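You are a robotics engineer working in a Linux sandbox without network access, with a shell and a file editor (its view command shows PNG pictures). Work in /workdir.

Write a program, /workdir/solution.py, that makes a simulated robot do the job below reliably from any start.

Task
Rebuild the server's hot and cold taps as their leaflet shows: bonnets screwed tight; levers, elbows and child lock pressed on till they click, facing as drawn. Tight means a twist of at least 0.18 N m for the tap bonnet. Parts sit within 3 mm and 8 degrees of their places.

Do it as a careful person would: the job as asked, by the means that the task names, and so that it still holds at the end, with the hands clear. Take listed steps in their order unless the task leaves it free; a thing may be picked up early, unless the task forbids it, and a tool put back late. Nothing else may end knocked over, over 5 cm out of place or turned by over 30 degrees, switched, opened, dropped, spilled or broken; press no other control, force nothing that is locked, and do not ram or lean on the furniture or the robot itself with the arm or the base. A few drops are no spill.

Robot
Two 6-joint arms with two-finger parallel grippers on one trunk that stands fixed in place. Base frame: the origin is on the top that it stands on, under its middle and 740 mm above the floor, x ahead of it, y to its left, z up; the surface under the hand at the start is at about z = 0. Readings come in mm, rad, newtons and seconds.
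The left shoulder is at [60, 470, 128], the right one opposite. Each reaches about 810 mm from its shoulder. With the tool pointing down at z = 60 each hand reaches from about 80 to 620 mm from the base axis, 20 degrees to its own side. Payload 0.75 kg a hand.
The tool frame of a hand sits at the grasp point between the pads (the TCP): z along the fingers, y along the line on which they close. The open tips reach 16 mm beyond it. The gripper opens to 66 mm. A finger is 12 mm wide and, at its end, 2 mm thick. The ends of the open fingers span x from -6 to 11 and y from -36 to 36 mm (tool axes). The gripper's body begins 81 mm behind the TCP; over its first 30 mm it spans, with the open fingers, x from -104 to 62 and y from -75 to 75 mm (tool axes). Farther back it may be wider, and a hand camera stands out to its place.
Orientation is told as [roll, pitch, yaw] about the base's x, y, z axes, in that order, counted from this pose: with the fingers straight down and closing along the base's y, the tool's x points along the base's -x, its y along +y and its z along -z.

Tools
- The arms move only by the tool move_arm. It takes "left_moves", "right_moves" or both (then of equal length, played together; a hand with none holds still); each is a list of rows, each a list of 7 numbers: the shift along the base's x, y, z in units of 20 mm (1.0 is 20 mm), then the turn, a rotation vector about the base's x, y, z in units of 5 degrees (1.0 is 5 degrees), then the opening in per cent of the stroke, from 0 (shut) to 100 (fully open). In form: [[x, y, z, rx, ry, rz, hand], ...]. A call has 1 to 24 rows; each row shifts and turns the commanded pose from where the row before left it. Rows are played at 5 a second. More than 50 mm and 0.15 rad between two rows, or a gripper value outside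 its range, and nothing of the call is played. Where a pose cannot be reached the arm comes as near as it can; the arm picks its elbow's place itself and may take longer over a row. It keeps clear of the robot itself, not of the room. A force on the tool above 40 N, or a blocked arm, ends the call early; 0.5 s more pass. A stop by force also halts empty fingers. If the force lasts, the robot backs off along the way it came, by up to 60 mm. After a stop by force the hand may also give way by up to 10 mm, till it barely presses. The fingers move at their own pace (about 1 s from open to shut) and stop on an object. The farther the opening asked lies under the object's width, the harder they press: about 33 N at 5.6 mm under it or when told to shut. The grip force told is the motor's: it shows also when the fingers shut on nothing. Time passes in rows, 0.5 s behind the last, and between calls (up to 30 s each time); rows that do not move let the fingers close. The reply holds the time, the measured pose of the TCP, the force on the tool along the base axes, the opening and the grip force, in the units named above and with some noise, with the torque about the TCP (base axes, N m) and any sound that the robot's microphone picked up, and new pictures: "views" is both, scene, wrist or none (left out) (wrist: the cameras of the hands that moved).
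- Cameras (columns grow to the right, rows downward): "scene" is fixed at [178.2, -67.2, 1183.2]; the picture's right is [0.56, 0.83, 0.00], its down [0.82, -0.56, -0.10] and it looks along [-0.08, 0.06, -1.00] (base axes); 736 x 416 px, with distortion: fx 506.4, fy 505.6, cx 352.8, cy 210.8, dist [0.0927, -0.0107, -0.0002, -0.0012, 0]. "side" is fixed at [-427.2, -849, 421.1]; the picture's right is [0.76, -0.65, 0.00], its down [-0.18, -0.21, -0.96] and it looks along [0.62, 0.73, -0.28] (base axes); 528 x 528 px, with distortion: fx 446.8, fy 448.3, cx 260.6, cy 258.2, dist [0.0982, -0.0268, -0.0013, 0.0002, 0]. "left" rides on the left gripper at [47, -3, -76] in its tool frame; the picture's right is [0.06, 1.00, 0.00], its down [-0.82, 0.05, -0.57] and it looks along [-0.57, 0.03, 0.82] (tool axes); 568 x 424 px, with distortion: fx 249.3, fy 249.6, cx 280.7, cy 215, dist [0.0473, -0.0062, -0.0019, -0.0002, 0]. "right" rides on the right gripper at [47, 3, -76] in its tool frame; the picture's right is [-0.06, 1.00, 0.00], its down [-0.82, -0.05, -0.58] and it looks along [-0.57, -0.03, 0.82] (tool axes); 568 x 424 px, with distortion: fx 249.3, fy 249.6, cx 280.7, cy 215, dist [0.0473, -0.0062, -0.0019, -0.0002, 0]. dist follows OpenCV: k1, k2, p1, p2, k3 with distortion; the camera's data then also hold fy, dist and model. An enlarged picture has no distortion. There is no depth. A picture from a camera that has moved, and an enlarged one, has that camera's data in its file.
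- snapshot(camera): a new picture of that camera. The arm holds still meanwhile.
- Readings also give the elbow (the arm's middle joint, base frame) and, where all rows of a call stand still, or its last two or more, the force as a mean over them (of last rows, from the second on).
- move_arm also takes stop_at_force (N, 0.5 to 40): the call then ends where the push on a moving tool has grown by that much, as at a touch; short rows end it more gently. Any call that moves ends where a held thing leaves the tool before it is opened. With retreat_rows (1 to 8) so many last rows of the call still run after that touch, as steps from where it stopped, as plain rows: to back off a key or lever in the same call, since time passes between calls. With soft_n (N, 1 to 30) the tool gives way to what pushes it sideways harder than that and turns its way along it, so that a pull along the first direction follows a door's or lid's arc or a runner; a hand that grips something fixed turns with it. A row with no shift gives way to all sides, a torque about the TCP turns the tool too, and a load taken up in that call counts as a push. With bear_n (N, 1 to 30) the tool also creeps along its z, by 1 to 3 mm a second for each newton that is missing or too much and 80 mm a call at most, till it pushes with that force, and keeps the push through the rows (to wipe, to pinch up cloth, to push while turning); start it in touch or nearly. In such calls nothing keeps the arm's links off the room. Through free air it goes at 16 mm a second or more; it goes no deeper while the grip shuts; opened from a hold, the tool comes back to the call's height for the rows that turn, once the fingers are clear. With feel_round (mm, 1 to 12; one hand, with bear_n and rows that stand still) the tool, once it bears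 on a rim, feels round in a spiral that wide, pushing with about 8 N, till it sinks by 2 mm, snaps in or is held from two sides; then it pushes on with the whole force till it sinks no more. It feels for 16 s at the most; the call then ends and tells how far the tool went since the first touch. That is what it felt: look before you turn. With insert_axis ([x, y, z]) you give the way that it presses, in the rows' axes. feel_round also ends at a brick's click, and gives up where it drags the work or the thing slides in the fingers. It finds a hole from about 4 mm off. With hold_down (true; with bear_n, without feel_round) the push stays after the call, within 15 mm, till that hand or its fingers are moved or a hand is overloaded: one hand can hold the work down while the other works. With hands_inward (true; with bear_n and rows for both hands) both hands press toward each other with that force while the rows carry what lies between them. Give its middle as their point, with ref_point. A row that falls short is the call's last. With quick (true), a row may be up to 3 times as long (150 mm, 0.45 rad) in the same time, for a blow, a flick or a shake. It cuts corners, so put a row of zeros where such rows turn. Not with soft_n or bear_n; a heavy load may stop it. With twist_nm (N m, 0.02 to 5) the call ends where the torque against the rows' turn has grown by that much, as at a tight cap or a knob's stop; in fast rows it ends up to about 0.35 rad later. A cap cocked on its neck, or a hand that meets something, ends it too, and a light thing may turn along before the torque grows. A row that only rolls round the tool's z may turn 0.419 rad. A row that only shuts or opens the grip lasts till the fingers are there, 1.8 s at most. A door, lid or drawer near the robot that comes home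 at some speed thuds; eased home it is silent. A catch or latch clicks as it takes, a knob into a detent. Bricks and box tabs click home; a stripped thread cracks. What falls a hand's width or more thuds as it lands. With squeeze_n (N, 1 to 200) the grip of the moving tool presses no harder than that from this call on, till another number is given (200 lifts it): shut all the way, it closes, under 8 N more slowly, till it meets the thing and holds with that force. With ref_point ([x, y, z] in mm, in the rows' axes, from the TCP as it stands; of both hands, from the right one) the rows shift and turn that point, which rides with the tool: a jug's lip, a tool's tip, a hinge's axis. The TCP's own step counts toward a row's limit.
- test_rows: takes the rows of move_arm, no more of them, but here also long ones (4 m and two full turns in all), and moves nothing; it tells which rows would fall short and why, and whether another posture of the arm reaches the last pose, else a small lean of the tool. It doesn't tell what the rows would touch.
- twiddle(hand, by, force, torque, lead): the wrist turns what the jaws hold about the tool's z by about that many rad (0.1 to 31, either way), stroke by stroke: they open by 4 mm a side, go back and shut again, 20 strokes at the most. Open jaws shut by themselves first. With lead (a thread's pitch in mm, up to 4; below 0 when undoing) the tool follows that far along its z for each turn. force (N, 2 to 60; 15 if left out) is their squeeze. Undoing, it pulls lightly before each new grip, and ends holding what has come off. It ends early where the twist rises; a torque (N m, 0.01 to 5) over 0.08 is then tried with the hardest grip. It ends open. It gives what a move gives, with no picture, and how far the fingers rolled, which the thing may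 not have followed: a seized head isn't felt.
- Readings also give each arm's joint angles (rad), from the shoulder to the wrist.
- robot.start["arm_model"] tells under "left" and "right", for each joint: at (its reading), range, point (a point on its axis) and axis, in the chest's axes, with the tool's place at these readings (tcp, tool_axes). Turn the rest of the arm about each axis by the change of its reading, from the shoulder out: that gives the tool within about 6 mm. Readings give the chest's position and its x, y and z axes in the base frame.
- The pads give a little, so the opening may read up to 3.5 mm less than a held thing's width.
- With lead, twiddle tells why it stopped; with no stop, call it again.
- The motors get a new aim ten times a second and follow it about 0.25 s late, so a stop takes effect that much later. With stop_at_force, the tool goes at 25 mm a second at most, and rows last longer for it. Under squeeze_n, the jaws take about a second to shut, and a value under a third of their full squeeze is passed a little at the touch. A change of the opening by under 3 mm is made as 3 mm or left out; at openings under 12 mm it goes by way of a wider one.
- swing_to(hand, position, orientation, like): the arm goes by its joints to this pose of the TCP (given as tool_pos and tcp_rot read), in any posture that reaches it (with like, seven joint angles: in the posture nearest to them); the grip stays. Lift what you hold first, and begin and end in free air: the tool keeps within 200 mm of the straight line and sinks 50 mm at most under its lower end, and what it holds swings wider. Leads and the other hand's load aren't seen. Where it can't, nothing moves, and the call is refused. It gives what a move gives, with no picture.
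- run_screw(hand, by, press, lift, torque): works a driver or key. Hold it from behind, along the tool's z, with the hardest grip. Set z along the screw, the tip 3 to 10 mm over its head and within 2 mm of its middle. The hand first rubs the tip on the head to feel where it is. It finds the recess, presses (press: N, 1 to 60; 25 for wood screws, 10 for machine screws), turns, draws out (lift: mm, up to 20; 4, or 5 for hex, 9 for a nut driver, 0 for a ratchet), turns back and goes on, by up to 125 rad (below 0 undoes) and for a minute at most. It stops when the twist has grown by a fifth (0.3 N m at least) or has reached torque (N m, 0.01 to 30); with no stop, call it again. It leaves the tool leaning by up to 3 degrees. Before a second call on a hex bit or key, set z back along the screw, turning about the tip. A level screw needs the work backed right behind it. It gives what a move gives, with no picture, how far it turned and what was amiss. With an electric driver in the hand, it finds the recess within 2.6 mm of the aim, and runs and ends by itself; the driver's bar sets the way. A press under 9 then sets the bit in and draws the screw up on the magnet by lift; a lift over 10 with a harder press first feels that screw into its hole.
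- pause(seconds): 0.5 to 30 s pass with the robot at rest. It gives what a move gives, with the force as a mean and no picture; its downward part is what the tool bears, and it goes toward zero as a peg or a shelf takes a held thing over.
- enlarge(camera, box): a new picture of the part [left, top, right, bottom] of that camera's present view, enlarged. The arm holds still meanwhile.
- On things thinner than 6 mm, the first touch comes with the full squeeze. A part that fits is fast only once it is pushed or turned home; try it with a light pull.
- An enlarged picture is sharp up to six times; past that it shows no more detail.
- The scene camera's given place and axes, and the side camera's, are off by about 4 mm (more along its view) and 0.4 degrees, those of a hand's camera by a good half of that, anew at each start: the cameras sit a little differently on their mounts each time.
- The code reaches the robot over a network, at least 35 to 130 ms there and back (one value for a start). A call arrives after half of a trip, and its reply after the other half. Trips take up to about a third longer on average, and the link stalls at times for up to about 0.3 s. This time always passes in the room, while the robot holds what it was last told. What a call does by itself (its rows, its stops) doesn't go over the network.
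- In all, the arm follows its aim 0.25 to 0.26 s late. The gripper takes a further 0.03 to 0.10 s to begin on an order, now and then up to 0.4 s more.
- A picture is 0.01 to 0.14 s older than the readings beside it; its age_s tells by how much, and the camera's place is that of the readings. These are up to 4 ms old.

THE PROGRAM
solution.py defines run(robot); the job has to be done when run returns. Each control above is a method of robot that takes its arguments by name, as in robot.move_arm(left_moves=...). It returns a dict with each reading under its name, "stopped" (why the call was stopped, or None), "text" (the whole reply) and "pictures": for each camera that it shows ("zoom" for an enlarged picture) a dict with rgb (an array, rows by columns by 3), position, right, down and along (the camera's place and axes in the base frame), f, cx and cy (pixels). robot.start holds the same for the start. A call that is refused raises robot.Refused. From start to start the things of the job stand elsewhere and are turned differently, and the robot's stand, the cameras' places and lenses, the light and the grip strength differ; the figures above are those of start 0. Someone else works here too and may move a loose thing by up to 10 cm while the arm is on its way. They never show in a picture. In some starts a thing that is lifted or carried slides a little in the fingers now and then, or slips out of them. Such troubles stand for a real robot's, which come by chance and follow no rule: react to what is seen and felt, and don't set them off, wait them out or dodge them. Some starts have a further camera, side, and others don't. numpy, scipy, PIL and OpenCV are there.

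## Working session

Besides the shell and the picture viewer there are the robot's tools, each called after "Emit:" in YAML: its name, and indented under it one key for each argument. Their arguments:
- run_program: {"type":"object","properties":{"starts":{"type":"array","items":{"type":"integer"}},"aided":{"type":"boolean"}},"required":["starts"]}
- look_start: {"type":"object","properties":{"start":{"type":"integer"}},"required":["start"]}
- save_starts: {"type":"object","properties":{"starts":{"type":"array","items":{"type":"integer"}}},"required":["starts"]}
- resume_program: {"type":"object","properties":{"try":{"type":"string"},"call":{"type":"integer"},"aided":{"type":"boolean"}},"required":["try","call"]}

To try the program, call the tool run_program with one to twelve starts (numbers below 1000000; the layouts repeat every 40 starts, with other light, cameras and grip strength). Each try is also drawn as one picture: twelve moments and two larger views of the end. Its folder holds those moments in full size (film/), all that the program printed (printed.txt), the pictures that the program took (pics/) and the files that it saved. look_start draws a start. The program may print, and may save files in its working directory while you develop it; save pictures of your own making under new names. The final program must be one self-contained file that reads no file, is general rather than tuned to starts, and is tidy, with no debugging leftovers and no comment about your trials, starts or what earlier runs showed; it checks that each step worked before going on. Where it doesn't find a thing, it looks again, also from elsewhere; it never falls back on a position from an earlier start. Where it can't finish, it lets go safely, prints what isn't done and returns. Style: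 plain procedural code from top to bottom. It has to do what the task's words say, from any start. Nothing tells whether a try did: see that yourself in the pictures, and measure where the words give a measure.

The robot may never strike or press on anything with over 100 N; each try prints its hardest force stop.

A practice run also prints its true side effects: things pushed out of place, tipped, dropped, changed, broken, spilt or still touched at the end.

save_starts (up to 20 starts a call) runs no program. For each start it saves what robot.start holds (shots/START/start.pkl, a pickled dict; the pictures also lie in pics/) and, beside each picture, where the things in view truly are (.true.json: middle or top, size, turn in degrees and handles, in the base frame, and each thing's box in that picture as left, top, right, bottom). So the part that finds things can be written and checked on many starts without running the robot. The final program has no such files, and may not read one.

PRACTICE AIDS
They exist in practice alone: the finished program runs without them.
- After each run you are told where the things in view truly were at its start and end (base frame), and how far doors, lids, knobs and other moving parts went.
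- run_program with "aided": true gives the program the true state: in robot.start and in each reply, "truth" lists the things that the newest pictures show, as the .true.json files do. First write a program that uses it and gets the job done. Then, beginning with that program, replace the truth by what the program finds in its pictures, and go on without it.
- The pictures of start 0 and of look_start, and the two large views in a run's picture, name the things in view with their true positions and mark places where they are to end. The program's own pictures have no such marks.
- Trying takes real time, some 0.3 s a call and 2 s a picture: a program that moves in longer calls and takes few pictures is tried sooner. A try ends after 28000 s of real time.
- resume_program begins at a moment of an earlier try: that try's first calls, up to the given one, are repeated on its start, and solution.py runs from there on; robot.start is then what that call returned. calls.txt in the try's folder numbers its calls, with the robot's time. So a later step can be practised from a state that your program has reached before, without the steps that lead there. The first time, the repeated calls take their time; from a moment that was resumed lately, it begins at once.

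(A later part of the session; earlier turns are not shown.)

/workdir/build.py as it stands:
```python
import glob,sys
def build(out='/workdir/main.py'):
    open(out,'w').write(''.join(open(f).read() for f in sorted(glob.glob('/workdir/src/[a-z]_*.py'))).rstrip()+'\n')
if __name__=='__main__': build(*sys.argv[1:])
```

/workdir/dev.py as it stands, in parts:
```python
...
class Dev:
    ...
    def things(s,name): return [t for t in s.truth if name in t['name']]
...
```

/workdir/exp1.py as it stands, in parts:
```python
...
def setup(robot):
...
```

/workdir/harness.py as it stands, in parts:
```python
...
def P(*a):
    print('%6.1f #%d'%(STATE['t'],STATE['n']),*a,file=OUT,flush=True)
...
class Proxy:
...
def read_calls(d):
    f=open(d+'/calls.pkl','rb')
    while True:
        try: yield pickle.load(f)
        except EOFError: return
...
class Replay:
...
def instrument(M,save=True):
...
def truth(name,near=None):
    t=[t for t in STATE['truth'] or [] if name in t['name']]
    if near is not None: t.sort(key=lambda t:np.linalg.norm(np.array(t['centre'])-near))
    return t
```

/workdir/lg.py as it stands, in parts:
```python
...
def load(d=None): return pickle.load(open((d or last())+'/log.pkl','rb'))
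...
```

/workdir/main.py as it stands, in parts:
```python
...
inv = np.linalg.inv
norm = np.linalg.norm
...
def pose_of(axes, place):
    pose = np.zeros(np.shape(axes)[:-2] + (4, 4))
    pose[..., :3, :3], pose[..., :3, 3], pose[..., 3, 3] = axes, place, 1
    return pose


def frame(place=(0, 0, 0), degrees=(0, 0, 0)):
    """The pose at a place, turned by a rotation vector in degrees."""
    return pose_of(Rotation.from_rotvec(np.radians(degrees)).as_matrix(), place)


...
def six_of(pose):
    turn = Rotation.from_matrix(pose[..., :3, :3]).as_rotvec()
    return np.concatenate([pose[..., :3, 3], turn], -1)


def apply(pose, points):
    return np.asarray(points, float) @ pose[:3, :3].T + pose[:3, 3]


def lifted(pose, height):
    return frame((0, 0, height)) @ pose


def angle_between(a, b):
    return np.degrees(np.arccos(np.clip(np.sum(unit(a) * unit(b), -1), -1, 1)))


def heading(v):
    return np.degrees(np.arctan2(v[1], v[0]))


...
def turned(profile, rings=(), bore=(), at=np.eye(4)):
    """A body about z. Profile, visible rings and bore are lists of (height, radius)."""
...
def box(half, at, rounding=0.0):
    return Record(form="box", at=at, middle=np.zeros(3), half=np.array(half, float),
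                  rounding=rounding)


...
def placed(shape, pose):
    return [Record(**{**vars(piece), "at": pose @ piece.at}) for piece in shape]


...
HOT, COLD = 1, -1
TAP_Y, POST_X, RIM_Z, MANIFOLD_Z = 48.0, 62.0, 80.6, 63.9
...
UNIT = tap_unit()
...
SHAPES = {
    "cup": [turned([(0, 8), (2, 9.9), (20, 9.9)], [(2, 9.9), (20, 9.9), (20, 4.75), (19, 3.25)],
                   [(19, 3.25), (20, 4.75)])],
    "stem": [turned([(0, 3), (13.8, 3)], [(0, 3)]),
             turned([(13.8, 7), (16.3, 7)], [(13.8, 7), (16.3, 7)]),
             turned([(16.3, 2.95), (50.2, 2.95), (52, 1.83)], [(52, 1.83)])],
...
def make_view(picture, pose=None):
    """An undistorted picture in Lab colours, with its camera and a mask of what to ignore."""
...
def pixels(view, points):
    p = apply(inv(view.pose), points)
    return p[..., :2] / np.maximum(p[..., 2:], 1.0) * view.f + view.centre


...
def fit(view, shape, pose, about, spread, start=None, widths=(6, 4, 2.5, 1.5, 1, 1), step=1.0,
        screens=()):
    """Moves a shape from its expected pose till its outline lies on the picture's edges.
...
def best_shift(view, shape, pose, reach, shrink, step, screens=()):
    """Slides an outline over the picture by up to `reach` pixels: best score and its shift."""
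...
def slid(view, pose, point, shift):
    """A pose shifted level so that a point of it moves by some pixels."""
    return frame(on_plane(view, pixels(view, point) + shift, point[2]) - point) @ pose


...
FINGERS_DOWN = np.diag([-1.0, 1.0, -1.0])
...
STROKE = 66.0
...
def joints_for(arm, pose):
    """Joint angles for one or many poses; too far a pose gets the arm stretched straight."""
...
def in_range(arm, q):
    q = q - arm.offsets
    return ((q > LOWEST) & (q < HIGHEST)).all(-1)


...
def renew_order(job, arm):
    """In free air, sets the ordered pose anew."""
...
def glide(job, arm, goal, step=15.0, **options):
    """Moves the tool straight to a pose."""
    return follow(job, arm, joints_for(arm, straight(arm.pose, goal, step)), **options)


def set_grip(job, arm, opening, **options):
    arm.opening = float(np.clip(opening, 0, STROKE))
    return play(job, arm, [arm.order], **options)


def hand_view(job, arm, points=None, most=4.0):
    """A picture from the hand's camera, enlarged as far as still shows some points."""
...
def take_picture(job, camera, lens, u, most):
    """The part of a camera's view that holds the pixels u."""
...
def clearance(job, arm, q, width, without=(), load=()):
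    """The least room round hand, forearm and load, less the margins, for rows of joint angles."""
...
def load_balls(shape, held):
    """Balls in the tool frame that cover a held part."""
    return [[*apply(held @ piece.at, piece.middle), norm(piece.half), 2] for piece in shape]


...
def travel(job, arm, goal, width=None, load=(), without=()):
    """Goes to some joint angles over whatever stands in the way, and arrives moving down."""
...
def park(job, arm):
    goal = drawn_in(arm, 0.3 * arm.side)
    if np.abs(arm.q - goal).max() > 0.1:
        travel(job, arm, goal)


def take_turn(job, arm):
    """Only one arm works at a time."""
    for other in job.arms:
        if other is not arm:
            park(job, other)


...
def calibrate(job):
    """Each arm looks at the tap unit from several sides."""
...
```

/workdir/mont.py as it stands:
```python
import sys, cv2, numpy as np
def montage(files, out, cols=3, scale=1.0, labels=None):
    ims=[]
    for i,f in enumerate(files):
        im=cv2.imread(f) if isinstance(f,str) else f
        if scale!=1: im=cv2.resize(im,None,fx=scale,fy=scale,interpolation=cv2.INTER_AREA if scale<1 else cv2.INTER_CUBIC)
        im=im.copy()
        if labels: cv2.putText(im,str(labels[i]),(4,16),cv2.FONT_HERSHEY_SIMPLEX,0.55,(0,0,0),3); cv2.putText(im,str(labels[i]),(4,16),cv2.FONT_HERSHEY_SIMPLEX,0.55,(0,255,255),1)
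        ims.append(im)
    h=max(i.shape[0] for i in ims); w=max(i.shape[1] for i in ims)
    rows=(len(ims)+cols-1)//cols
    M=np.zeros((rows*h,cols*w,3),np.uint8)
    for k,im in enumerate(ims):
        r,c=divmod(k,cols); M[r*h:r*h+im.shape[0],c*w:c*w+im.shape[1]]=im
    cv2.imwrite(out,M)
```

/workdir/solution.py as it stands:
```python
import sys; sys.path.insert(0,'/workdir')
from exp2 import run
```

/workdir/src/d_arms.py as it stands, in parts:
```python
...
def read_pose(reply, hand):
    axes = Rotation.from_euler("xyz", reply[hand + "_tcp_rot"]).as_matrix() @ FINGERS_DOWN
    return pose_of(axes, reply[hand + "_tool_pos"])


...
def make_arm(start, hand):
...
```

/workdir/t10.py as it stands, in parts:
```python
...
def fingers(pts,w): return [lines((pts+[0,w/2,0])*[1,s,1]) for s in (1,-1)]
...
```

```bash
cd /workdir && cut -c12- runs/010_start0/out.txt | sed 's/\] \[[^[]*$/]/' | cut -c1-120 | head -58
```

```text
osture [ 0.85  0.07  1.83 -0.    1.25  1.02] lag [-5.8 12.3  3.2 12.8 -7.8 -7.9]
0. 0. 0. 0. 0. 0.] [ 1.1  0.3  3.1 -0.6 -2.6  1.4]
0. 0. 0. 0. 0. 0.] [ 1.2  0.2  4.4 -0.6 -3.6  1.4]
1. 1. 1. 0. 1. 0.] [ 2.1  3.1  4.5 -1.8 -2.8  2.7]
2. 2. 2. 0. 2. 0.] [ 2.1  3.3  4.9 -1.8 -3.4  2.7]
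3. 3. 3. 0. 3. 0.] [ 2.7  4.1  4.4 -2.9 -1.9  3.7]
4. 4. 4. 0. 4. 0.] [ 1.9  4.7  4.2 -1.1 -1.4  2.4]
5. 5. 5. 0. 5. 0.] [ 5.7  8.   6.9 -2.   3.9  4.4]
[6. 6. 6. 0. 6. 0.] [ 7.5  8.9  6.4 -3.   5.2  6.5]
[7. 7. 7. 0. 7. 0.] [ 6.7 10.3  6.4 -1.2  4.8  5.2]
[8. 8. 8. 0. 8. 0.] [ 7.2 10.1  7.3 -1.3  4.1  4.6]
[9. 9. 9. 0. 9. 0.] [ 7.1 11.5  7.  -1.6  7.4  4.6]
[10. 10. 10.  0. 10.  0.] [11.3 11.   9.8 -1.6  5.2  4.8]
[10. 10. 10.  2. 10.  0.] [12.2 11.1 10.4 -2.2  5.3  4. ]
[10. 10. 10.  4. 10.  0.] [12.  11.5 10.7 -1.3  5.2  3.4]
[10. 10. 10.  6. 10.  0.] [12.2 12.3 10.4 -2.4  6.4  4. ]
[10. 10. 10.  8. 10.  0.] [13.4 12.5 11.8 -2.3  4.7  5.2]
[10. 10. 10.  8. 10.  2.] [14.7 13.7 10.6 -3.4  6.4  6.8]
[10. 10. 10.  8. 10.  4.] [13.8 14.  10.8  4.8 10.7  5.1]
[10. 10. 10.  8. 10.  6.] [13.9 13.9 11.2  4.9 10.3  7.2]
[10. 10. 10.  8. 10.  8.] [13.9 14.  11.4  4.9 10.   7.2]
[10. 10. 10.  8. 10.  8.] [12.8 14.5 11.1  6.6 10.8  4.6]
[ 8.5 10.  10.   8.  10.   8. ] [12.6 14.4 11.6  6.6 10.4  6.3]
[ 7. 10. 10.  8. 10.  8.] [12.6 14.5 11.9  6.6 10.1  6.3]
[ 5.5 10.  10.   8.  10.   8. ] [10.3 14.5 12.2  5.8  9.2  8.3]
[ 4. 10. 10.  8. 10.  8.] [ 9.8 15.7 11.   5.7 11.4  9.7]
[ 2.5 10.  10.   8.  10.   8. ] [ 7.  15.6 11.5  5.7 11.  10. ]
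[ 1. 10. 10.  8. 10.  8.] [ 6.4 15.5 12.1  5.7 10.6  9.4]
posture [ 1.05  0.46  1.2   0.    1.49 -0.01] lag [ 3.5 11.9 -1.5 -0.6  0.7  0.4]
[0. 0. 0. 0. 0. 0.] [ 0.3  0.2  1.9 -0.  -1.2  0.3]
[0. 0. 0. 0. 0. 0.] [ 0.3 -0.2  3.6 -0.  -2.5  0.3]
[1. 1. 1. 0. 1. 0.] [ 1.1  1.7  4.2  1.  -2.9  0. ]
[2. 2. 2. 0. 2. 0.] [ 2.3 -0.3 12.9  1.  -9.5  1.1]
[3. 3. 3. 0. 3. 0.] [ 2.2  5.6 10.  -0.1 -3.6 -4.8]
[4. 4. 4. 0. 4. 0.] [ 2.3  4.7 12.8 -0.1 -5.5 -4.7]
[5. 5. 5. 0. 5. 0.] [ 3.9  5.4 14.4 -0.1 -6.7 -3.1]
[6. 6. 6. 0. 6. 0.] [ 4.2 12.5 14.9  0.7  1.5 -2.9]
[7. 7. 7. 0. 7. 0.] [ 7.  13.6 14.2 -0.3  1.2 -0.9]
[8. 8. 8. 0. 8. 0.] [ 8.1 13.2 14.8 -0.2 -2.   0.1]
[9. 9. 9. 0. 9. 0.] [ 8.5 13.7 15.  -0.2 -1.7  0.5]
[10. 10. 10.  0. 10.  0.] [10.6 13.7 17.1 -0.3  2.2 -1.4]
[10. 10. 10.  2. 10.  0.] [11.2 15.2 17.1 -0.4  3.7 -2.7]
[10. 10. 10.  4. 10.  0.] [10.7 14.9 17.2  3.6  3.9 -3.6]
[10. 10. 10.  6. 10.  0.] [11.  15.1 17.   3.6  4.  -3.3]
[10. 10. 10.  8. 10.  0.] [10.2 15.1 17.2  5.6  3.7 -4.3]
[10. 10. 10.  8. 10.  2.] [10.2 15.2 17.5  5.6  3.4 -4.3]
[10. 10. 10.  8. 10.  4.] [10.2 15.2 17.8  5.6  3.1 -4.3]
[10. 10. 10.  8. 10.  6.] [10.3 16.6 15.9  5.6  5.6 -4.1]
[10. 10. 10.  8. 10.  8.] [11.4 16.2 19.2  8.8 -1.3  0.7]
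[10. 10. 10.  8. 10.  8.] [11.3 16.  20.5  8.8 -2.4  0.6]
[ 8.5 10.  10.   8.  10.   8. ] [11.3 16.7 20.   8.8 -0.7  0.6]
[ 7. 10. 10.  8. 10.  8.] [11.2 16.5 21.1  8.8 -1.5  0.5]
[ 5.5 10.  10.   8.  10.   8. ] [10.1 16.4 21.8 10.8 -2.2  0.2]
[ 4. 10. 10.  8. 10.  8.] [ 8.7 17.  24.  10.8 -1.9  0.8]
[ 2.5 10.  10.   8.  10.   8. ] [ 8.7 17.4 24.   8.8 -1.4  2.9]
[ 1. 10. 10.  8. 10.  8.] [ 5.5 18.  23.   8.8 -1.   3.8]
posture [ 1.07  0.44  1.29 -0.01  0.98  0.01] lag [  3.2  10.9 -24.9  -3.7  20.    5.1]
[0. 0. 0. 0. 0. 0.] [ 0.2  0.1  2.4  1.1 -3.6 -0.5]
```

```bash
cd /workdir && python - <<'E'
import harness as H, main as M, numpy as np
C=list(H.read_calls('runs/010_start0')); st=C[0][2]; arm=M.make_arm(st,'right'); T=M.read_pose(st,'right')
prev=None
for i,(n,kw,r) in enumerate(C[1:],1):
    if 'right_moves' not in kw: continue
    for row in kw['right_moves']:
        T=M.pose_of(M.frame(degrees=np.array(row[3:6])*5)[:3,:3]@T[:3,:3],T[:3,3]+np.array(row[:3])*20)
    R=M.read_pose(r,'right'); a=M.frame(degrees=(0,0,M.heading(T[:3,3]-arm.shoulder)))[:3,:3]
    e=a.T@(R[:3,3]-T[:3,3]); w=a.T@M.Rotation.from_matrix(R[:3,:3]@T[:3,:3].T).as_rotvec()*1000
    if 28<i<48 or i>56 and i<75: print(i,r['time'],len(kw['right_moves']),e.round(1),w.round(0),(np.array(r['right_joint angles'])[[0,1,3,4,5,6]]*1000).round(),r['right_ft_force'])
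E
```

```text
29 28.0 1 [-1.3  1.1  2.8] [-15.   0.   7.] [ 859.   75. 1841.   -5. 1265. 1037.] [-0.4, -0.5, 2.2]
30 31.2 13 [-0.5 -1.6  5.3] [  1. -11.  -3.] [1042.  445. 1197.    3. 1489.   -9.] [1.5, 1.3, 4.2]
31 32.1 1 [-0.6 -1.5  4.6] [  1. -10.  -3.] [1042.  447. 1199.    3. 1489.  -10.] [1.2, 1.6, 4.9]
32 32.9 1 [-0.8 -1.4  4.3] [  1. -10.  -3.] [1042.  447. 1199.    3. 1487.  -10.] [1.3, 1.6, 3.7]
33 33.7 1 [-0.4 -1.3  4. ] [  2. -11.  -3.] [1044.  447. 1203.    3. 1485.  -10.] [2.4, 2.7, 4.2]
34 34.5 1 [-0.6 -1.3  3.2] [  2. -14.  -4.] [1044.  447. 1208.    3. 1482.  -10.] [2.8, 3.7, 4.6]
35 35.5 1 [-0.6 -2.   2. ] [ 0. -8.  1.] [1045.  450. 1208.    3. 1485.  -14.] [-2.8, -5.8, -0.6]
36 36.4 1 [-0.5 -2.4  2.3] [  0. -11.  -0.] [1045.  450. 1210.    3. 1484.  -14.] [2.6, 4.0, 4.5]
37 37.2 1 [-0.2 -2.1  2.3] [  0. -13.  -1.] [1047.  450. 1213.    3. 1482.  -12.] [1.6, 2.1, 3.1]
38 38.0 1 [-1.4 -2.3 -0.5] [ 1. -0. -2.] [1047.  459. 1211.    3. 1491.  -12.] [-6.7, -12.2, -3.4]
39 38.9 1 [-0.8 -1.6 -0. ] [ 0. -3. -2.] [1049.  459. 1211.    3. 1491.  -10.] [1.5, -0.1, 2.5]
40 39.7 1 [ 0.1 -1.6  0.7] [ 0. -9. -3.] [1051.  459. 1213.    3. 1487.  -10.] [2.3, 3.2, 4.4]
41 40.5 1 [ 0.5 -1.9  1.2] [  0. -11.  -4.] [1051.  459. 1213.    3. 1487.  -10.] [1.3, 1.1, 2.4]
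42 41.3 1 [-0.4 -1.3  1.4] [ 0. -8. -1.] [1052.  459. 1215.    2. 1491.  -10.] [-1.6, -3.9, 0.5]
43 42.2 1 [-0.7 -1.4  0.7] [-2. -5.  1.] [1052.  461. 1215.    2. 1492.  -12.] [-2.5, -5.8, -1.4]
44 43.0 1 [-0.7 -1.3  0.8] [ 0. -5.  1.] [1052.  461. 1215.    7. 1492.  -12.] [-3.4, -5.2, -1.1]
45 43.8 1 [-0.7 -1.6  0.8] [-2. -5.  1.] [1052.  461. 1215.    7. 1492.  -12.] [-2.7, -5.7, -1.4]
46 44.7 1 [-0.7 -2.   0.7] [-2. -5.  1.] [1052.  461. 1215.    7. 1494.  -12.] [-2.4, -6.0, -0.8]
47 45.5 1 [-0.7 -2.   0.6] [-2. -5.  3.] [1052.  463. 1215.    7. 1494.  -12.] [-2.8, -4.8, -0.2]
57 53.8 1 [-1.1  0.8 -2.4] [ 2. -1.  5.] [1047.  463. 1222.   12. 1487.   -7.] [0.2, 2.0, 0.7]
58 55.6 6 [-2.3 -1.1 -1.7] [ 2. -6.  1.] [1068.  428. 1318.   -3.  965.    3.] [3.1, 4.3, 3.8]
59 56.4 1 [-2.2 -0.9 -2.4] [ 2. -7.  1.] [1068.  428. 1319.   -3.  962.    3.] [3.0, 4.4, 4.5]
60 57.2 1 [-2.3 -0.8 -2.7] [ 2. -7.  1.] [1068.  428. 1321.   -3.  962.    3.] [1.8, 4.0, 3.2]
61 58.1 1 [-2.9 -1.3 -2.4] [ 2. -3. -0.] [1068.  429. 1321.   -3.  967.    3.] [-1.4, -6.1, -0.6]
62 58.9 1 [-2.5 -1.3 -1.5] [ 2. -6. -2.] [1070.  429. 1321.   -5.  967.    5.] [-2.0, -4.5, 1.0]
63 59.8 1 [-2.3 -1.  -1.2] [ 2. -7. -2.] [1072.  429. 1321.   -5.  969.    7.] [-4.8, -9.4, -1.9]
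64 60.6 1 [-2.7 -1.2 -1.6] [ 1. -3.  1.] [1073.  433. 1319.   -5.  974.    5.] [-1.9, -1.9, 1.4]
65 61.4 1 [-2.  -1.7 -0.6] [ 1. -8. -0.] [1073.  433. 1321.   -7.  970.    5.] [1.1, 0.5, 3.3]
66 62.2 1 [-2.1 -2.1  0. ] [-0. -7. -2.] [1073.  433. 1321.   -7.  974.    5.] [-2.9, -3.9, 0.2]
67 63.1 1 [-2.  -2.3  0.5] [-1. -9. -0.] [1073.  433. 1321.   -7.  976.    3.] [-2.7, -4.7, -0.2]
68 63.9 1 [-1.7 -2.8  1.3] [ -1. -12.  -1.] [1073.  433. 1321.   -7.  976.    3.] [-1.7, -1.4, 2.9]
69 64.7 1 [-1.1 -1.9  2.3] [ -1. -15.   2.] [1077.  433. 1321.   -7.  974.    3.] [1.1, 0.0, 4.4]
70 65.5 1 [-2.1 -1.9 -1.2] [-1. -2. -1.] [1079.  440. 1321.   -7.  983.    5.] [-3.6, -9.5, -1.2]
71 66.4 1 [-2.2 -1.3 -1.4] [-1. -2. -0.] [1079.  442. 1321.   -7.  983.    5.] [-2.7, -5.0, -0.4]
72 67.2 1 [-2.  -0.7 -1.3] [-0. -2. -1.] [1079.  442. 1321.   -2.  983.    5.] [-0.6, -1.5, 1.7]
73 68.0 1 [-2.  -0.8 -1.5] [-0. -2. -0.] [1079.  442. 1321.   -2.  983.    5.] [-0.5, -0.4, 2.6]
74 68.9 1 [-2.  -1.2 -1.6] [-2. -0. -0.] [1079.  442. 1321.    0.  983.    7.] [-3.3, -5.2, 0.5]
```

```bash
cd /workdir
cd src && cat >> b_models.py <<'E'

PINCH = np.array([3.7, 0, 14.0])
ALL_ROUND = range(0, 360, 15)


def kind(holds, seat, mouth, let_go, squeeze, **more):
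    """holds: (point between the pads, width, turns of the closing line from y) in the part's frame.
    seat, mouth, let_go: its underside's height when home, at the first touch and when released.
    """
    return Record(**{**dict(holds=holds, seat=seat, mouth=mouth, let_go=let_go, squeeze=squeeze,
                            x=0.0, round=True, click=False), **more})


LEVER_HOLDS = [((0, 0, 9), 22, (-15, 0, 15, 165, 180, 195))]
KINDS = {
    "cup": kind([((0, 0, 14), 19.8, ALL_ROUND)], 50, RIM_Z, 71, 10),
    "stem": kind([((0, 0, 32), 6, ALL_ROUND)], 56.2, 70, 59, 10),
    "spring": kind([((0, 0, 9.5), 12.6, ALL_ROUND)], 72.5, 108.2, 80, 8),
    "ring": kind([((0, 0, 2.5), 37, ALL_ROUND)], 65, RIM_Z, 68, 6),
    "bonnet": kind([((0, 0, 12), 37, ALL_ROUND)], 70, 88, 78, 12),
    "elbow": kind([((0, 0, 15), 18, (0, 180)), ((9.9, 0, 20.35), 37.8, (90, 270))],
                  MANIFOLD_Z, 76, 68, 15, x=POST_X, round=False, click=True),
    "red lever": kind(LEVER_HOLDS, 95, 108.2, 100, 15, round=False, click=True),
    "blue lever": kind(LEVER_HOLDS, 95, 108.2, 100, 15, round=False, click=True),
    "lock": kind([((0, 0, 6.5), 18, ALL_ROUND)], 114, 121, 117, 12, click=True),
}

E
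cat > h_planning.py <<'E'

# ---------------------------------------------------------------------------------- planning

ROOM_FOR_FINGERS = 11.0


def seat_of(job, name, side, height=None, turn=0):
    """The pose of a fitted part, or of one held over its place."""
    spec = KINDS[name]
    height = spec.seat if height is None else height
    return job.unit @ frame((spec.x, side * TAP_Y, height), (0, 0, turn))


def top_of(shape, pose):
    return max(apply(pose @ p.at, p.middle)[2] + np.abs((pose @ p.at)[2, :3]) @ p.half
               for p in shape)


def ways_to_hold(part):
    """Grips from above with a level closing line: the tool's poses in the part's frame."""
    ways = []
    for point, width, turns in KINDS[part.kind].holds:
        for turn in turns:
            start = frame(point, (0, 0, turn))
            if abs((part.pose @ start)[2, 1]) > 0.2:
                continue
            for lean in np.arange(-180, 180, 7.5):
                grip = start @ frame(degrees=(0, lean, 0)) @ pose_of(FINGERS_DOWN, 0) @ frame(-PINCH)
                if (part.pose @ grip)[2, 2] < -0.55:
                    ways.append(Record(grip=grip, width=width, lean=lean, point=point))
    return ways


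def posture_costs(job, arm, poses, width, without, rise):
    """How awkward it is to come down to some tool poses; infinite where it can't be done."""
    low, high = joints_for(arm, poses), joints_for(arm, lifted(poses, rise))
    costs = np.full(len(poses), np.inf)
    ok = in_range(arm, low) & in_range(arm, high) & (high[:, 2] > 0.42)
    if ok.any():
        low, high = low[ok], high[ok]
        room = clearance(job, arm, np.vstack([low, (low + high) / 2, high]), width, without)
        room = room.reshape(3, -1)
        lean = angle_between(poses[ok, :3, 2], [0, 0, -1])
        cost = ((lean / 35) ** 2 + (low[:, 5] / 2.2) ** 2 + (low[:, 3] / 1.0) ** 2
                + (np.maximum(0.8 - high[:, 2], 0) / 0.3) ** 2
                + np.maximum(low[:, 4] - 1.95, 0) * 3
                + 1.5 * np.exp(-np.maximum(room[0], 0) / 3)
                + 1.5 * np.exp(-np.maximum(room[2], 0) / 6))
        costs[ok] = np.where(room.min(0) > 0, cost, np.inf)
    return costs


def plan_move(job, arm, part, goals, extra, rise):
    """The best grip on a part from which the arm can bring it to one of some poses."""
    ways = ways_to_hold(part)
    for width in {way.width for way in ways}:
        alike = [way for way in ways if way.width == width]
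        poses = part.pose @ np.array([way.grip for way in alike])
        above = top_of(SHAPES[part.kind], part.pose) + 25 - apply(part.pose, alike[0].point)[2]
        costs = posture_costs(job, arm, poses, width + ROOM_FOR_FINGERS, [part], above)
        for way, cost in zip(alike, costs):
            way.cost = cost
    best, tried = Record(cost=np.inf), set()
    for way in sorted(ways, key=lambda way: way.cost):
        if way.cost >= best.cost:
            break
        if KINDS[part.kind].round and way.lean in tried:
            continue
        tried.add(way.lean)
        under = [thing for thing in job.things if thing is part]
        costs = way.cost + extra + posture_costs(job, arm, goals @ way.grip, way.width + 7, under, rise)
        if costs.min() < best.cost:
            best = Record(cost=costs.min(), arm=arm, part=part, way=way, goal=goals[costs.argmin()],
                          pick_cost=way.cost)
    return best


def plan_fitting(job, part, side, arms):
    spec = KINDS[part.kind]
    turns = np.arange(-180, 180, 15)
    goals = np.array([seat_of(job, part.kind, side, spec.let_go, turn) for turn in turns])
    extra = np.where(spec.round | (turns == 0), 0, 2.5 + np.abs(turns) / 90)
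    rise = max(spec.mouth, 108 * (part.kind == "ring")) + 12 - spec.let_go
    return min((plan_move(job, arm, part, goals, extra, rise) for arm in arms),
               key=lambda plan: plan.cost)

E
cat > i_handling.py <<'E'

# ---------------------------------------------------------------------------------- handling

def middle_of(shape):
    corners = np.vstack([apply(p.at, p.middle + p.half * np.array([[1], [-1]])) for p in shape])
    return (corners.min(0) + corners.max(0)) / 2


def round_about(point, radius):
    return point + radius * np.vstack([np.eye(3), -np.eye(3)])


def settle(job, arm, goal, across=0.6, along=1.0, tries=5):
    """Corrects the tool's place till its pinch is near enough to where it should be."""
    for _ in range(tries):
        error = apply(arm.pose, PINCH) - apply(goal, PINCH)
        if norm(error[:2]) < across and abs(error[2]) < along:
            return True
        if not glide(job, arm, goal, 6.0):
            break
    return False


def look_at_part(job, arm, part, reach):
    """Fits a loose part in a close picture; it keeps its height and its way up."""
    shape = SHAPES[part.kind]
    middle = apply(part.pose, middle_of(shape))
    view = hand_view(job, arm, round_about(middle, 28 + reach))
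    scale = view.f / norm(middle - view.pose[:3, 3])
    trials = []
    for turn in (0,) if KINDS[part.kind].round and part.pose[2, 2] > 0.9 else range(-18, 19, 6):
        pose = frame(middle, (0, 0, turn)) @ frame(-middle) @ part.pose
        score, shift = best_shift(view, shape, pose, reach * scale, max(1, round(scale / 2)), 1.0)
        trials.append((score, slid(view, pose, middle, shift)))
    pose = max(trials, key=lambda trial: trial[0])[1]
    return fit(view, shape, pose, frame(apply(pose, middle_of(shape))), (4, 4, 1.2, 0.6, 0.6, 6),
               step=0.6)


def look_in_hand(job, arm, part, view, loose):
    """Fits the held part; `loose` is how far it may have moved in the fingers."""
    about = arm.pose @ frame(PINCH)
    spread = np.array([1, 0.3, 1, 1.5, 3, 1.5]) * loose
    found = fit(view, SHAPES[part.kind], arm.pose @ part.held, about, spread,
                widths=(9, 6, 4, 2.5, 1.5, 1, 1), step=0.6)
    if found.quality > 0.45:
        part.held = inv(arm.pose) @ found.pose
    return found

E
cd .. && cat > exp3.py <<'E'
import sys; sys.path.insert(0,'/workdir')
import harness as H, main as M, numpy as np, pickle, json, glob, os
from harness import P
from main import *
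from exp1 import setup
NAMES={'valve cup':'cup','valve stem':'stem','valve spring':'spring','sealing ring':'ring','tap bonnet':'bonnet','inlet elbow':'elbow','red tap lever':'red lever','blue tap lever':'blue lever','child lock button':'lock','tap parts block':'block','tap leaflet':'leaflet'}
M.SHAPES['block']=[box((75,28,5),frame((0,0,5))),turned([(10,16),(21,16)],at=frame((48,0,0))),turned([(10,16),(21,16)],at=frame((-48,0,0)))]
M.SHAPES['leaflet']=[box((210,3,164),frame((0,0,133),(-36,0,0)))]
def truth_things(start):
    out=[]
    for f in glob.glob('/workdir/shots/%d/pics/*.true.json'%start):
        for t in json.load(open(f))['things']:
            if not any(o['name']==t['name'] and o['centre']==t['centre'] for o in out): out.append(t)
    return out
def to_thing(t):
    k=NAMES[t['name']]; c=np.array(t['centre']); T=frame((c[0],c[1],t['foot_top_z'][0]),(0,0,t['yaw']))
    if 'lever' in k: T=T@frame(degrees=(0,0,90))@frame((20.5,0,0))
    return Record(kind=k,pose=T,doubt=2.0,side=None,centre=c)
def TT(name,near):
    t=H.truth(name,near)[:1]
    return [(x['centre'],x['yaw'],x['tilt'],x['foot_top_z']) for x in t]
def FULL(k): return next(n for n,v in NAMES.items() if v==k)
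def sided(job,P0,k=6):
    st=job.robot.start['pictures']['side']; v=make_view(st)
    p=take_picture(job,'side',v,pixels(v,round_about(P0,45)),k)
    H.STATE['k']+=1; H.cv2.imwrite('fits/%03d.jpg'%H.STATE['k'],p['rgb'][:,:,::-1]); P('  side pic',H.STATE['k'])
def err(arm,goal):
    e=apply(arm.pose,PINCH)-apply(goal,PINCH); return e.round(1),round(float(np.degrees(norm(six_of(inv(goal)@arm.pose)[3:]))),1)
def pick(job,part,side,arms=None):
    plan=plan_fitting(job,part,side,arms or job.arms)
    if plan.cost==np.inf: P('NO PLAN',part.kind); return None
    arm=plan.arm; take_turn(job,arm); shape=SHAPES[part.kind]; spec=KINDS[part.kind]
    P('==',part.kind,side,arm.hand,'cost %.1f %.1f'%(plan.cost,plan.pick_cost),'lean',plan.way.lean,joints_for(arm,part.pose@plan.way.grip),joints_for(arm,plan.goal@plan.way.grip))
    up=top_of(shape,part.pose)+22-apply(part.pose,plan.way.point)[2]
    travel(job,arm,joints_for(arm,lifted(part.pose@plan.way.grip,up)),STROKE)
    f=look_at_part(job,arm,part,14); part.pose=f.pose
    goal=part.pose@plan.way.grip
    arm.opening=plan.way.width+ROOM_FOR_FINGERS
    glide(job,arm,lifted(goal,up-14)); P('over',*err(arm,lifted(goal,up-14)))
    f=look_at_part(job,arm,part,4); part.pose=f.pose; goal=part.pose@plan.way.grip
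    glide(job,arm,lifted(goal,1.5),6); P('down',*err(arm,goal)); settle(job,arm,goal,0.8,1.0); P('settled',*err(arm,goal))
    set_grip(job,arm,0,squeeze_n=spec.squeeze); P('grip',arm.width,job.reply[arm.hand+'_gripper_force'],*err(arm,goal))
    part.held=inv(arm.pose)@part.pose; part.held[1,3]-=apply(part.held,plan.way.point)[1]
    glide(job,arm,lifted(arm.pose,30),8); P('lifted',arm.width,job.reply[arm.hand+'_gripper_force'])
    view=hand_view(job,arm,round_about(apply(arm.pose@part.held,middle_of(shape)),30)); look_in_hand(job,arm,part,view,1.0)
    P('truth',TT(FULL(part.kind),arm.pose[:3,3]),'est',apply(arm.pose@part.held,middle_of(shape)).round(1))
    return plan
def aim(job,arm,part,plan,unit,side,height):
    spec=KINDS[part.kind]; turn=heading((inv(job.unit)@plan.goal)[:3,0])
    T=unit@frame((spec.x,side*TAP_Y,height),(0,0,turn))@inv(part.held)
    if spec.round:
        d=heading((plan.goal@plan.way.grip)[:3,1])-heading(T[:3,1]); T=unit@frame((spec.x,side*TAP_Y,height),(0,0,turn+d))@inv(part.held)
    return T
def bring(job,plan,side):
    arm,part=plan.arm,plan.part; spec=KINDS[part.kind]; shape=SHAPES[part.kind]
    top=max(spec.mouth,108*(part.kind in('ring','bonnet')))
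    travel(job,arm,joints_for(arm,aim(job,arm,part,plan,job.unit,side,top+14)),load=load_balls(shape,part.held),without=[part])
    unit=job.unit
    for h in (top+14,spec.mouth+4):
        T=aim(job,arm,part,plan,unit,side,h)
        if h<top+10: glide(job,arm,T,6)
        P('at',h,*err(arm,T),arm.width)
        tap=apply(unit,(spec.x,side*TAP_Y,72))
        view=hand_view(job,arm,None if h>top+10 else np.vstack([round_about(tap,40),round_about(apply(arm.pose@part.held,middle_of(shape)),22)]))
        look_in_hand(job,arm,part,view,0.7)
        scr=placed(shape,arm.pose@part.held)+[p for t in job.things if t.side for p in placed(SHAPES[t.kind],t.pose)]
        f=fit(view,UNIT,job.unit,frame(tap),(3,3,1.5,.4,.4,.4),step=1.0,screens=scr); unit=f.pose
    return unit
def lower(job,plan,side,unit):
    arm,part=plan.arm,plan.part; spec=KINDS[part.kind]
    T=aim(job,arm,part,plan,unit,side,spec.mouth+2); glide(job,arm,T,3); P('mouth',*err(arm,T)); settle(job,arm,T,0.5,2.0); P('mouth',*err(arm,T),job.reply[arm.hand+'_ft_force'])
    T=aim(job,arm,part,plan,unit,side,spec.let_go); glide(job,arm,T,3,free=False); P('lowered',*err(arm,T),job.reply[arm.hand+'_ft_force'],arm.width)
def release(job,plan,side,unit,up=35):
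    arm,part=plan.arm,plan.part; spec=KINDS[part.kind]; shape=SHAPES[part.kind]
    set_grip(job,arm,plan.way.width+8); glide(job,arm,lifted(arm.pose,up),10)
    if not arm.order_known: renew_order(job,arm)
    part.side=side; part.pose=seat_of(job,part.kind,side,turn=heading((inv(job.unit)@plan.goal)[:3,0])); part.doubt=0
    check(job,arm,part,unit)
def check(job,arm,part,unit):
    shape=SHAPES[part.kind]; T=unit@inv(job.unit)@part.pose; mid=apply(T,middle_of(shape)); view=hand_view(job,arm,round_about(mid,35))
    scr=placed(UNIT,unit)+[p for t in job.things if t.side and t is not part for p in placed(SHAPES[t.kind],unit@inv(job.unit)@t.pose)]
    fit(view,shape,T,frame(mid),(1,1,4,2,2,5),screens=scr,step=.6)
    P('RESULT',part.kind,TT(FULL(part.kind),mid),'tap',apply(job.unit,(KINDS[part.kind].x,part.side*48,0))[:2].round(1))
    sided(job,mid)
def begin(robot,start):
    robot=H.Proxy(robot); H.instrument(M); g=globals(); g['fit']=M.fit
    job=setup(robot); job.things=[to_thing(t) for t in truth_things(start)]
    if not any(t.kind=='leaflet' for t in job.things) and start==0: job.things.append(Record(kind='leaflet',pose=frame((506,142,0),(0,0,-92)),doubt=8,side=None))
    for arm in job.arms: park(job,arm)
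    H.STATE['quiet']=1; calibrate(job); H.STATE['quiet']=0
    return job
def checkpoint(job,name):
    r=job.robot; rep=job.reply; job.robot=None; pickle.dump((job,H.STATE['n'],r.start),open(name+'.pkl','wb')); job.robot=r; P('CHECKPOINT',name,H.STATE['n'])
def both(job,name):
    parts=[t for t in job.things if t.kind==name and not t.side]; parts.sort(key=lambda t:-t.pose[1,3])
    return zip(parts,(HOT,COLD))
def run(robot):
    job=begin(robot,int(os.getcwd().split('start')[-1])%40)
    for name in ('cup','stem','spring','ring'):
        for part,side in both(job,name):
            plan=pick(job,part,side)
            if not plan: continue
            unit=bring(job,plan,side); lower(job,plan,side,unit); release(job,plan,side,unit)
        checkpoint(job,name)
E
python build.py; echo "import sys; sys.path.insert(0,'/workdir')
from exp3 import run" > solution.py
python - <<'E'
import exp3,pickle,time,harness as H
from exp3 import *
H.OUT=sys.stdout
st=pickle.load(open('shots/0/start.pkl','rb')); job=setup(Record(start=st)); job.things=[to_thing(t) for t in truth_things(0)]
for name in ('cup','stem','spring','ring','bonnet'):
  for part,side in both(job,name):
    t=time.time(); plan=plan_fitting(job,part,side,job.arms)
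    print(name,side,plan.cost,*((plan.arm.hand,plan.pick_cost,plan.way.lean,joints_for(plan.arm,part.pose@plan.way.grip),joints_for(plan.arm,plan.goal@plan.way.grip)) if plan.cost<1e9 else ()),round(time.time()-t,1))
    part.side=side; part.pose=seat_of(job,name,side); part.doubt=0
E
```

```text
cup 1 0.7873282902367872 left 0.04080986800239797 0.0 [-1.47  0.2   2.02 -0.    0.92 -0.05] [-1.24  0.24  1.7   0.    1.21  0.07] 0.6
cup -1 1.1295288496548996 left 0.24841474881626632 7.5 [-1.44  0.61  1.35 -0.1   1.27 -0.78] [-1.31  0.66  1.03  0.    1.59  0.01] 0.8
stem 1 0.1222270203938257 left 0.01112027170662525 0.0 [-0.74  0.31  1.78  0.    1.05  0.07] [-1.24  0.23  1.69  0.    1.23  0.07] 0.4
stem -1 0.12112911925562451 right 0.011121263115754867 0.0 [ 1.21  0.21  1.94  0.    0.99 -0.07] [ 1.3   0.47  1.31 -0.    1.36 -0.01] 0.5
spring 1 0.3563724410909913 left 0.1470480680561363 0.0 [-0.64  0.2   2.04 -0.    0.9  -0.1 ] [-1.24  0.23  1.69  0.    1.22  0.07] 0.4
spring -1 0.35356228189179145 left 0.14532371111923698 0.0 [-0.9   0.21  2.03 -0.    0.9  -0.04] [-1.31  0.54  1.21  0.    1.4   0.01] 0.4
ring 1 0.5702769820790958 left 0.22456069247388064 0.0 [-0.61 -0.23  2.53  0.    0.84 -0.03] [-1.24  0.25  1.72  0.    1.16  0.07] 0.4
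ring -1 0.35884071165141185 right 0.014223334914337273 0.0 [0.69 0.02 2.25 0.   0.87 0.06] [ 1.3   0.49  1.35 -0.    1.3  -0.01] 0.4
bonnet 1 0.7293902096577001 left 0.4422504040608854 -15.0 [-1.72  0.15  2.14  0.2   0.63 -0.61] [-1.23  0.07  1.93 -0.03  0.88  0.1 ] 0.5
bonnet -1 0.16549052255378385 right 0.07044355866896804 0.0 [ 1.4   0.23  1.99 -0.    0.92  0.09] [ 1.3   0.47  1.32 -0.    1.35 -0.01] 0.5
```

Emit:
run_program:
  starts: [0]
  aided: true

```text
start 0: the program ran to its end; ended at 300 s after 222 calls; force stops 4, the hardest at 46 N; side effects: none; picture: runs/011_start0/film.png
truly, at the start (base frame, mm): valve cup middle [96.0, 118.0, 10.0], turned -171.0 degrees; valve stem middle [361.0, 198.0, 26.0], turned 149.0 degrees; valve spring middle [339.0, 261.0, 8.0], turned 134.0 degrees; sealing ring middle [232.0, 350.0, 21.0], turned -78.0 degrees; valve cup middle [100.0, -5.0, 10.0], turned 144.0 degrees; valve stem middle [191.0, -127.0, 26.0], turned -122.0 degrees; valve spring middle [279.0, 195.0, 8.0], turned -139.0 degrees; sealing ring middle [286.0, -285.0, 21.0], turned -69.0 degrees; tap bonnet middle [28.0, 94.0, 12.0], turned 93.0 degrees; red tap lever middle [6.0, -300.0, 13.0], turned -27.0 degrees; inlet elbow middle [350.0, 362.0, 8.0], turned -113.0 degrees; tap bonnet middle [121.0, -113.0, 12.0], turned -75.0 degrees; blue tap lever middle [45.0, 306.0, 10.0], turned -4.0 degrees; inlet elbow middle [22.0, -90.0, 8.0], turned 131.0 degrees; child lock button middle [121.0, 62.0, 7.0], turned 55.0 degrees; tap parts block middle [242.0, 303.0, 10.0], turned -78.0 degrees
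truly, at the end (base frame, mm): valve cup middle [192.0, 88.0, 60.0], turned -149.0 degrees; valve stem middle [191.0, 89.0, 82.0], turned 121.0 degrees; valve spring middle [192.0, 89.0, 81.0], turned 76.0 degrees; sealing ring middle [233.0, 349.0, 21.0], turned -80.0 degrees; valve cup middle [192.0, -8.0, 60.0], turned 104.0 degrees; valve stem middle [200.0, -85.0, 9.0], turned -147.0 degrees; valve spring middle [81.0, 13.0, 6.0], turned -100.0 degrees; sealing ring middle [287.0, -283.0, 21.0], turned -71.0 degrees; tap bonnet middle [28.0, 94.0, 12.0], turned 93.0 degrees; red tap lever middle [6.0, -300.0, 13.0], turned -27.0 degrees; inlet elbow middle [350.0, 362.0, 8.0], turned -113.0 degrees; tap bonnet middle [121.0, -113.0, 12.0], turned -75.0 degrees; blue tap lever middle [45.0, 306.0, 10.0], turned -4.0 degrees; inlet elbow middle [22.0, -90.0, 8.0], turned 131.0 degrees; child lock button middle [121.0, 62.0, 7.0], turned 55.0 degrees; tap parts block middle [269.0, -240.0, 10.0], turned -69.0 degrees
```

```bash
cd /workdir && grep -v adjust runs/011_start0/out.txt | cut -c1-200 | sed -n '4,200p' | cut -c8- | head -96
```

```text
#22 == cup 1 left cost 0.8 0.0 lean 0.0 [-1.47  0.2   2.02 -0.    0.92 -0.05] [-1.23  0.23  1.71  0.    1.2   0.08]
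#25   fit4 cup q0.91 n 297 d [-0.4  0.3  0.5] [-0.1 -0.3  0. ] at [ 99.8 120.4   0.5]
#26 over [ 1.4  0.5 -1.5] 0.4
#27   fit5 cup q0.86 n 296 d [ 0.1  0.1 -0.4] [ 0.   0.1 -0. ] at [ 99.9 120.5   0.1]
#28 down [-0.4  0.6  1.3] 0.2
#29 settled [-0.4 -0.2 -0.5] 0.2
#30 grip 16.6 7.8 [-0.5 -2.2  0.2] 0.2
#31 lifted 15.7 8.5
#32   fit6 cup q0.31 n 195 d [-1.  -0.3  0.4] [-0.7  0.  -0.3] at [ 99.6 120.2  29.5]
#32 truth [([96.0, 118.0, 40.0], -171.0, 0, [30.0, 50.0])] est [ 99.6 121.2  39.9]
#33 at 94.6 [ 1.  -1.3  0.7] 0.2 15.7
#34   fit7 cup q0.44 n 176 d [-0.4  0.1 -0.2] [ 0.1 -0.7  0. ] at [197.9  88.9  95.5]
#34   fit8 unit q0.78 n 1004 d [-0.1  0.1  0.1] [0.1 0.1 0.1] at [196.9  43.    0. ]
#35 at 84.6 [ 0.3  0.7 -1.2] 0.2 15.7
#36   fit9 cup q0.28 n 197 d [-0.6  0.  -0.2] [-0.3 -0.4  0. ] at [197.2  90.9  83.7]
#36   fit10 unit q0.69 n 402 d [-0.2 -0.  -0. ] [0.  0.1 0.1] at [196.9  42.9  -0.1]
#37 mouth [ 0.4  0.4 -0.3] 0.1
#40 mouth [-0.  -0.2  0.2] 0.2 [2.6, -11.0, 0.3]
#41 lowered [0.3 0.8 7.1] 0.5 [-1.7, 2.8, 13.6] 15.7
#44   fit11 cup q0.16 n 150 d [ 0.3  0.1 -0.5] [0.1 0.2 0. ] at [196.8  90.9  49.5]
#44 RESULT cup [([191.0, 89.0, 86.0], -163.0, 20, [72.0, 99.0])] tap [196.8  90.8]
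#45   side pic 12
#45 == cup -1 left cost 1.1 0.2 lean 7.5 [-1.44  0.61  1.35 -0.1   1.27 -0.78] [-1.29  0.65  1.04  0.    1.58  0.01]
#47   fit13 cup q0.85 n 295 d [-0.6  0.1  0.3] [-0.1 -0.  -0. ] at [105.1  -3.7   0.3]
#48 over [-0.4  1.7 -3.4] 0.4
#49   fit14 cup q0.82 n 293 d [-0.  -0.2 -0.5] [-0.1  0.1 -0. ] at [104.9  -3.2  -0.2]
#50 down [ 0.6 -1.3  3. ] 0.4
#51 settled [-0.2 -0.1  0.2] 0.2
#52 grip 16.0 9.2 [-0.9  0.1 -1. ] 0.2
#53 lifted 15.8 8.0
#54   fit15 cup q0.27 n 170 d [-0.5 -0.1  0.4] [-0.2 -0.   0. ] at [105.8  -3.1  26.7]
#54 truth [([100.0, -5.0, 38.0], 144.0, 0, [28.0, 48.0])] est [105.5  -2.8  37.2]
#55 at 94.6 [1.  0.1 2.1] 0.6 15.8
#56   fit16 cup q0.39 n 153 d [-0.3 -0.  -0.1] [-0.   0.4 -0. ] at [198.4  -5.4  96.8]
#56   fit17 unit q0.74 n 759 d [ 0.3 -0.4 -0.4] [-0.1  0.3  0.1] at [197.   42.4  -0.4]
#57 at 84.6 [ 0.6 -0.  -1.2] 0.3 15.8
#58   fit18 cup q0.23 n 170 d [-0.4 -0.   0.2] [-0.   0.3  0. ] at [198.5  -5.8  82.8]
#58   fit19 unit q0.69 n 389 d [ 0.3 -0.4 -0. ] [ 0.2  0.1 -0. ] at [197.4  42.7   0.1]
#59 mouth [-0.4  0.2 -2. ] 0.4
#60 mouth [-0.4 -0.   0.2] 0.4 [-0.2, 2.8, -4.6]
#61 lowered [-0.9  1.8  2.7] 0.3 [1.5, -7.1, 16.1] 15.7
#64   fit20 cup q0.14 n 183 d [ 0.3 -0.3  1.8] [0.2 0.3 0. ] at [198.   -5.7  51.8]
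#64 RESULT cup [([191.0, -6.0, 86.0], 106.0, 20, [73.0, 99.0])] tap [197.5  -5.2]
#65   side pic 21
#65 CHECKPOINT cup 65
#65 == stem 1 left cost 0.1 0.0 lean 0.0 [-0.74  0.31  1.78  0.    1.05  0.07] [-1.23  0.22  1.7   0.    1.22  0.08]
#67   fit22 stem q0.78 n 240 d [-0.3  0.   0.2] [-0.1 -0.  -0. ] at [364.  202.7   0.2]
#68 over [-0.   1.  -1.5] 0.2
#69   fit23 stem q0.83 n 245 d [ 0.3 -0.1 -0.2] [-0.2 -0.3  0. ] at [364.  202.9   0.1]
#70 down [0.3 0.1 2. ] 0.1
#71 settled [-0.3 -0.1 -0.3] 0.3
#72 grip 5.1 9.8 [-0.4 -0.4 -0.6] 0.2
#73 lifted 5.1 9.8
#74   fit24 stem q0.80 n 118 d [-0.   0.2  0.5] [-0.  -0.3  0. ] at [364.6 201.9  29.3]
#74 truth [([361.0, 197.0, 56.0], 149.0, 0, [30.0, 82.0])] est [364.2 202.3  55.3]
#75 at 84 [ 1.7 -0.7  4.1] 0.8 5.6
#76   fit25 stem q0.60 n 104 d [-0.1 -0.  -0. ] [0.1 1.1 0. ] at [198.5  90.3  88.1]
#76   fit26 unit q0.76 n 925 d [-0.4 -0.1  0.1] [0.  0.1 0.1] at [196.7  42.7   0.1]
#77 at 74 [-0.3 -1.4  2.2] 0.1 5.4
#78   fit27 stem q0.28 n 123 d [0.2 0.  0.1] [-0.   0.2 -0. ] at [196.   89.6  76.2]
#78   fit28 unit q0.71 n 475 d [ 0.  -0.3 -0.2] [0.3 0.3 0.1] at [196.9  42.9  -0.4]
#79 mouth [-1.3 -0.8 -1. ] 0.5
#84 mouth [-1.   0.9 -0.5] 0.3 [2.4, -8.9, 0.8]
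#85 lowered [-0.4  0.2 -3.2] 0.5 [0.4, -1.4, 3.8] 5.1
#88   fit29 stem q0.67 n 240 d [-0.1  0.2  0.9] [-0.7 -0.7 -0. ] at [197.   90.4  57. ]
#88 RESULT stem [([192.0, 88.0, 82.0], 121.0, 0, [56.0, 108.0])] tap [196.8  90.8]
#89   side pic 30
#90 == stem -1 right cost 0.1 0.0 lean 0.0 [ 1.21  0.21  1.94  0.    0.99 -0.07] [ 1.28  0.49  1.28 -0.    1.37 -0.03]
#93   fit31 stem q0.82 n 246 d [-0.5 -0.3  0.7] [ 0.1 -0.4 -0. ] at [ 198.6 -124.     0.7]
#94 over [-0.5 -1.1 -0.6] 0.3
#95   fit32 stem q0.82 n 242 d [ 0.1 -0.   0.5] [ 0.4 -0.1  0.2] at [ 198.3 -123.7    1.2]
#96 down [-0.3 -2.9  1.5] 0.4
#101 settled [ 0.8 -0.8 -0.4] 0.2
#102 grip 4.6 32.8 [ 0.1 -1.9 -0.3] 0.4
#103 lifted 5.1 10.9
#104   fit33 stem q0.67 n 107 d [ 0.3  0.1 -0.2] [ 0.1  0.5 -0.1] at [ 199.  -123.9   31.2]
#104 truth [([192.0, -126.0, 56.0], -122.0, 0, [30.0, 82.0])] est [ 198.9 -123.8   57.2]
#105 at 84 [-2.  -0.9  0.5] 0.3 5.1
#106   fit34 stem q0.23 n 83 d [-0.  0. -0.] [-0.   0.1 -0. ] at [195.5  -6.1  84.6]
#106   fit35 unit q0.80 n 849 d [ 0.1 -0.2 -0.2] [-0.2  0.  -0. ] at [197.3  42.4  -0.3]
#107 at 74 [0.3 2.3 5.8] 1.2 5.4
#108   fit36 stem q0.11 n 101 d [-0.1 -0.  -0.1] [ 0.2 -0.1  0. ] at [198.1  -2.5  79.7]
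#108   fit37 unit q0.73 n 466 d [ 0.2  0.2 -0.4] [-0.2  0.1 -0. ] at [197.2  42.8  -0.6]
#109 mouth [1.1 1.2 6.6] 1.0
#114 mouth [-3.1 -3.  -9.6] 1.9 [-0.1, 1.0, 4.0]
#115 lowered [-2.2 -0.8 -0.3] 0.6 [0.6, 10.0, 7.0] 5.4
#118   fit38 stem q0.42 n 199 d [-0.2 -0.2 -1.1] [-0.5  0.4 -0. ] at [197.2  -5.4  54.7]
#118 RESULT stem [([193.0, -5.0, 85.0], 163.0, 90, [76.0, 94.0])] tap [197.5  -5.2]
#119   side pic 39
#119 CHECKPOINT stem 119
#121 == spring 1 left cost 0.4 0.1 lean 0.0 [-0.64  0.2   2.04 -0.    0.9  -0.1 ] [-1.23  0.23  1.7   0.    1.22  0.08]
#123   fit40 spring q0.60 n 150 d [-0.6  0.1  0.7] [-0.3  0.1 -0. ] at [340.7 265.6   0.7]
#124 over [-0.3  0.7 -2.1] 0.3
#125   fit41 spring q0.61 n 149 d [-0.5 -0.3  0.5] [-0.1  0.1 -0. ] at [340.4 265.7   1.2]
#126 down [-0.4  1.3  0.9] 0.2
#131 settled [ 0.1 -0.7  1.3] 0.3
```

```bash
cd /workdir && cat > sf.py <<'E'
import sys,cv2
from mont import montage
d=sys.argv[1]; d=d if '/' in d else 'runs/'+d
ks=[int(k) for k in sys.argv[2].split(',')]
montage([cv2.imread(f'{d}/fits/{k:03d}.jpg') for k in ks],'tmp/a.png',int(sys.argv[3]) if len(sys.argv)>3 else 3,float(sys.argv[4]) if len(sys.argv)>4 else 1,ks)
E
python sf.py 011_start0 5,6,8,9,10,12,24,27,28
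```

```text
(no output)
```

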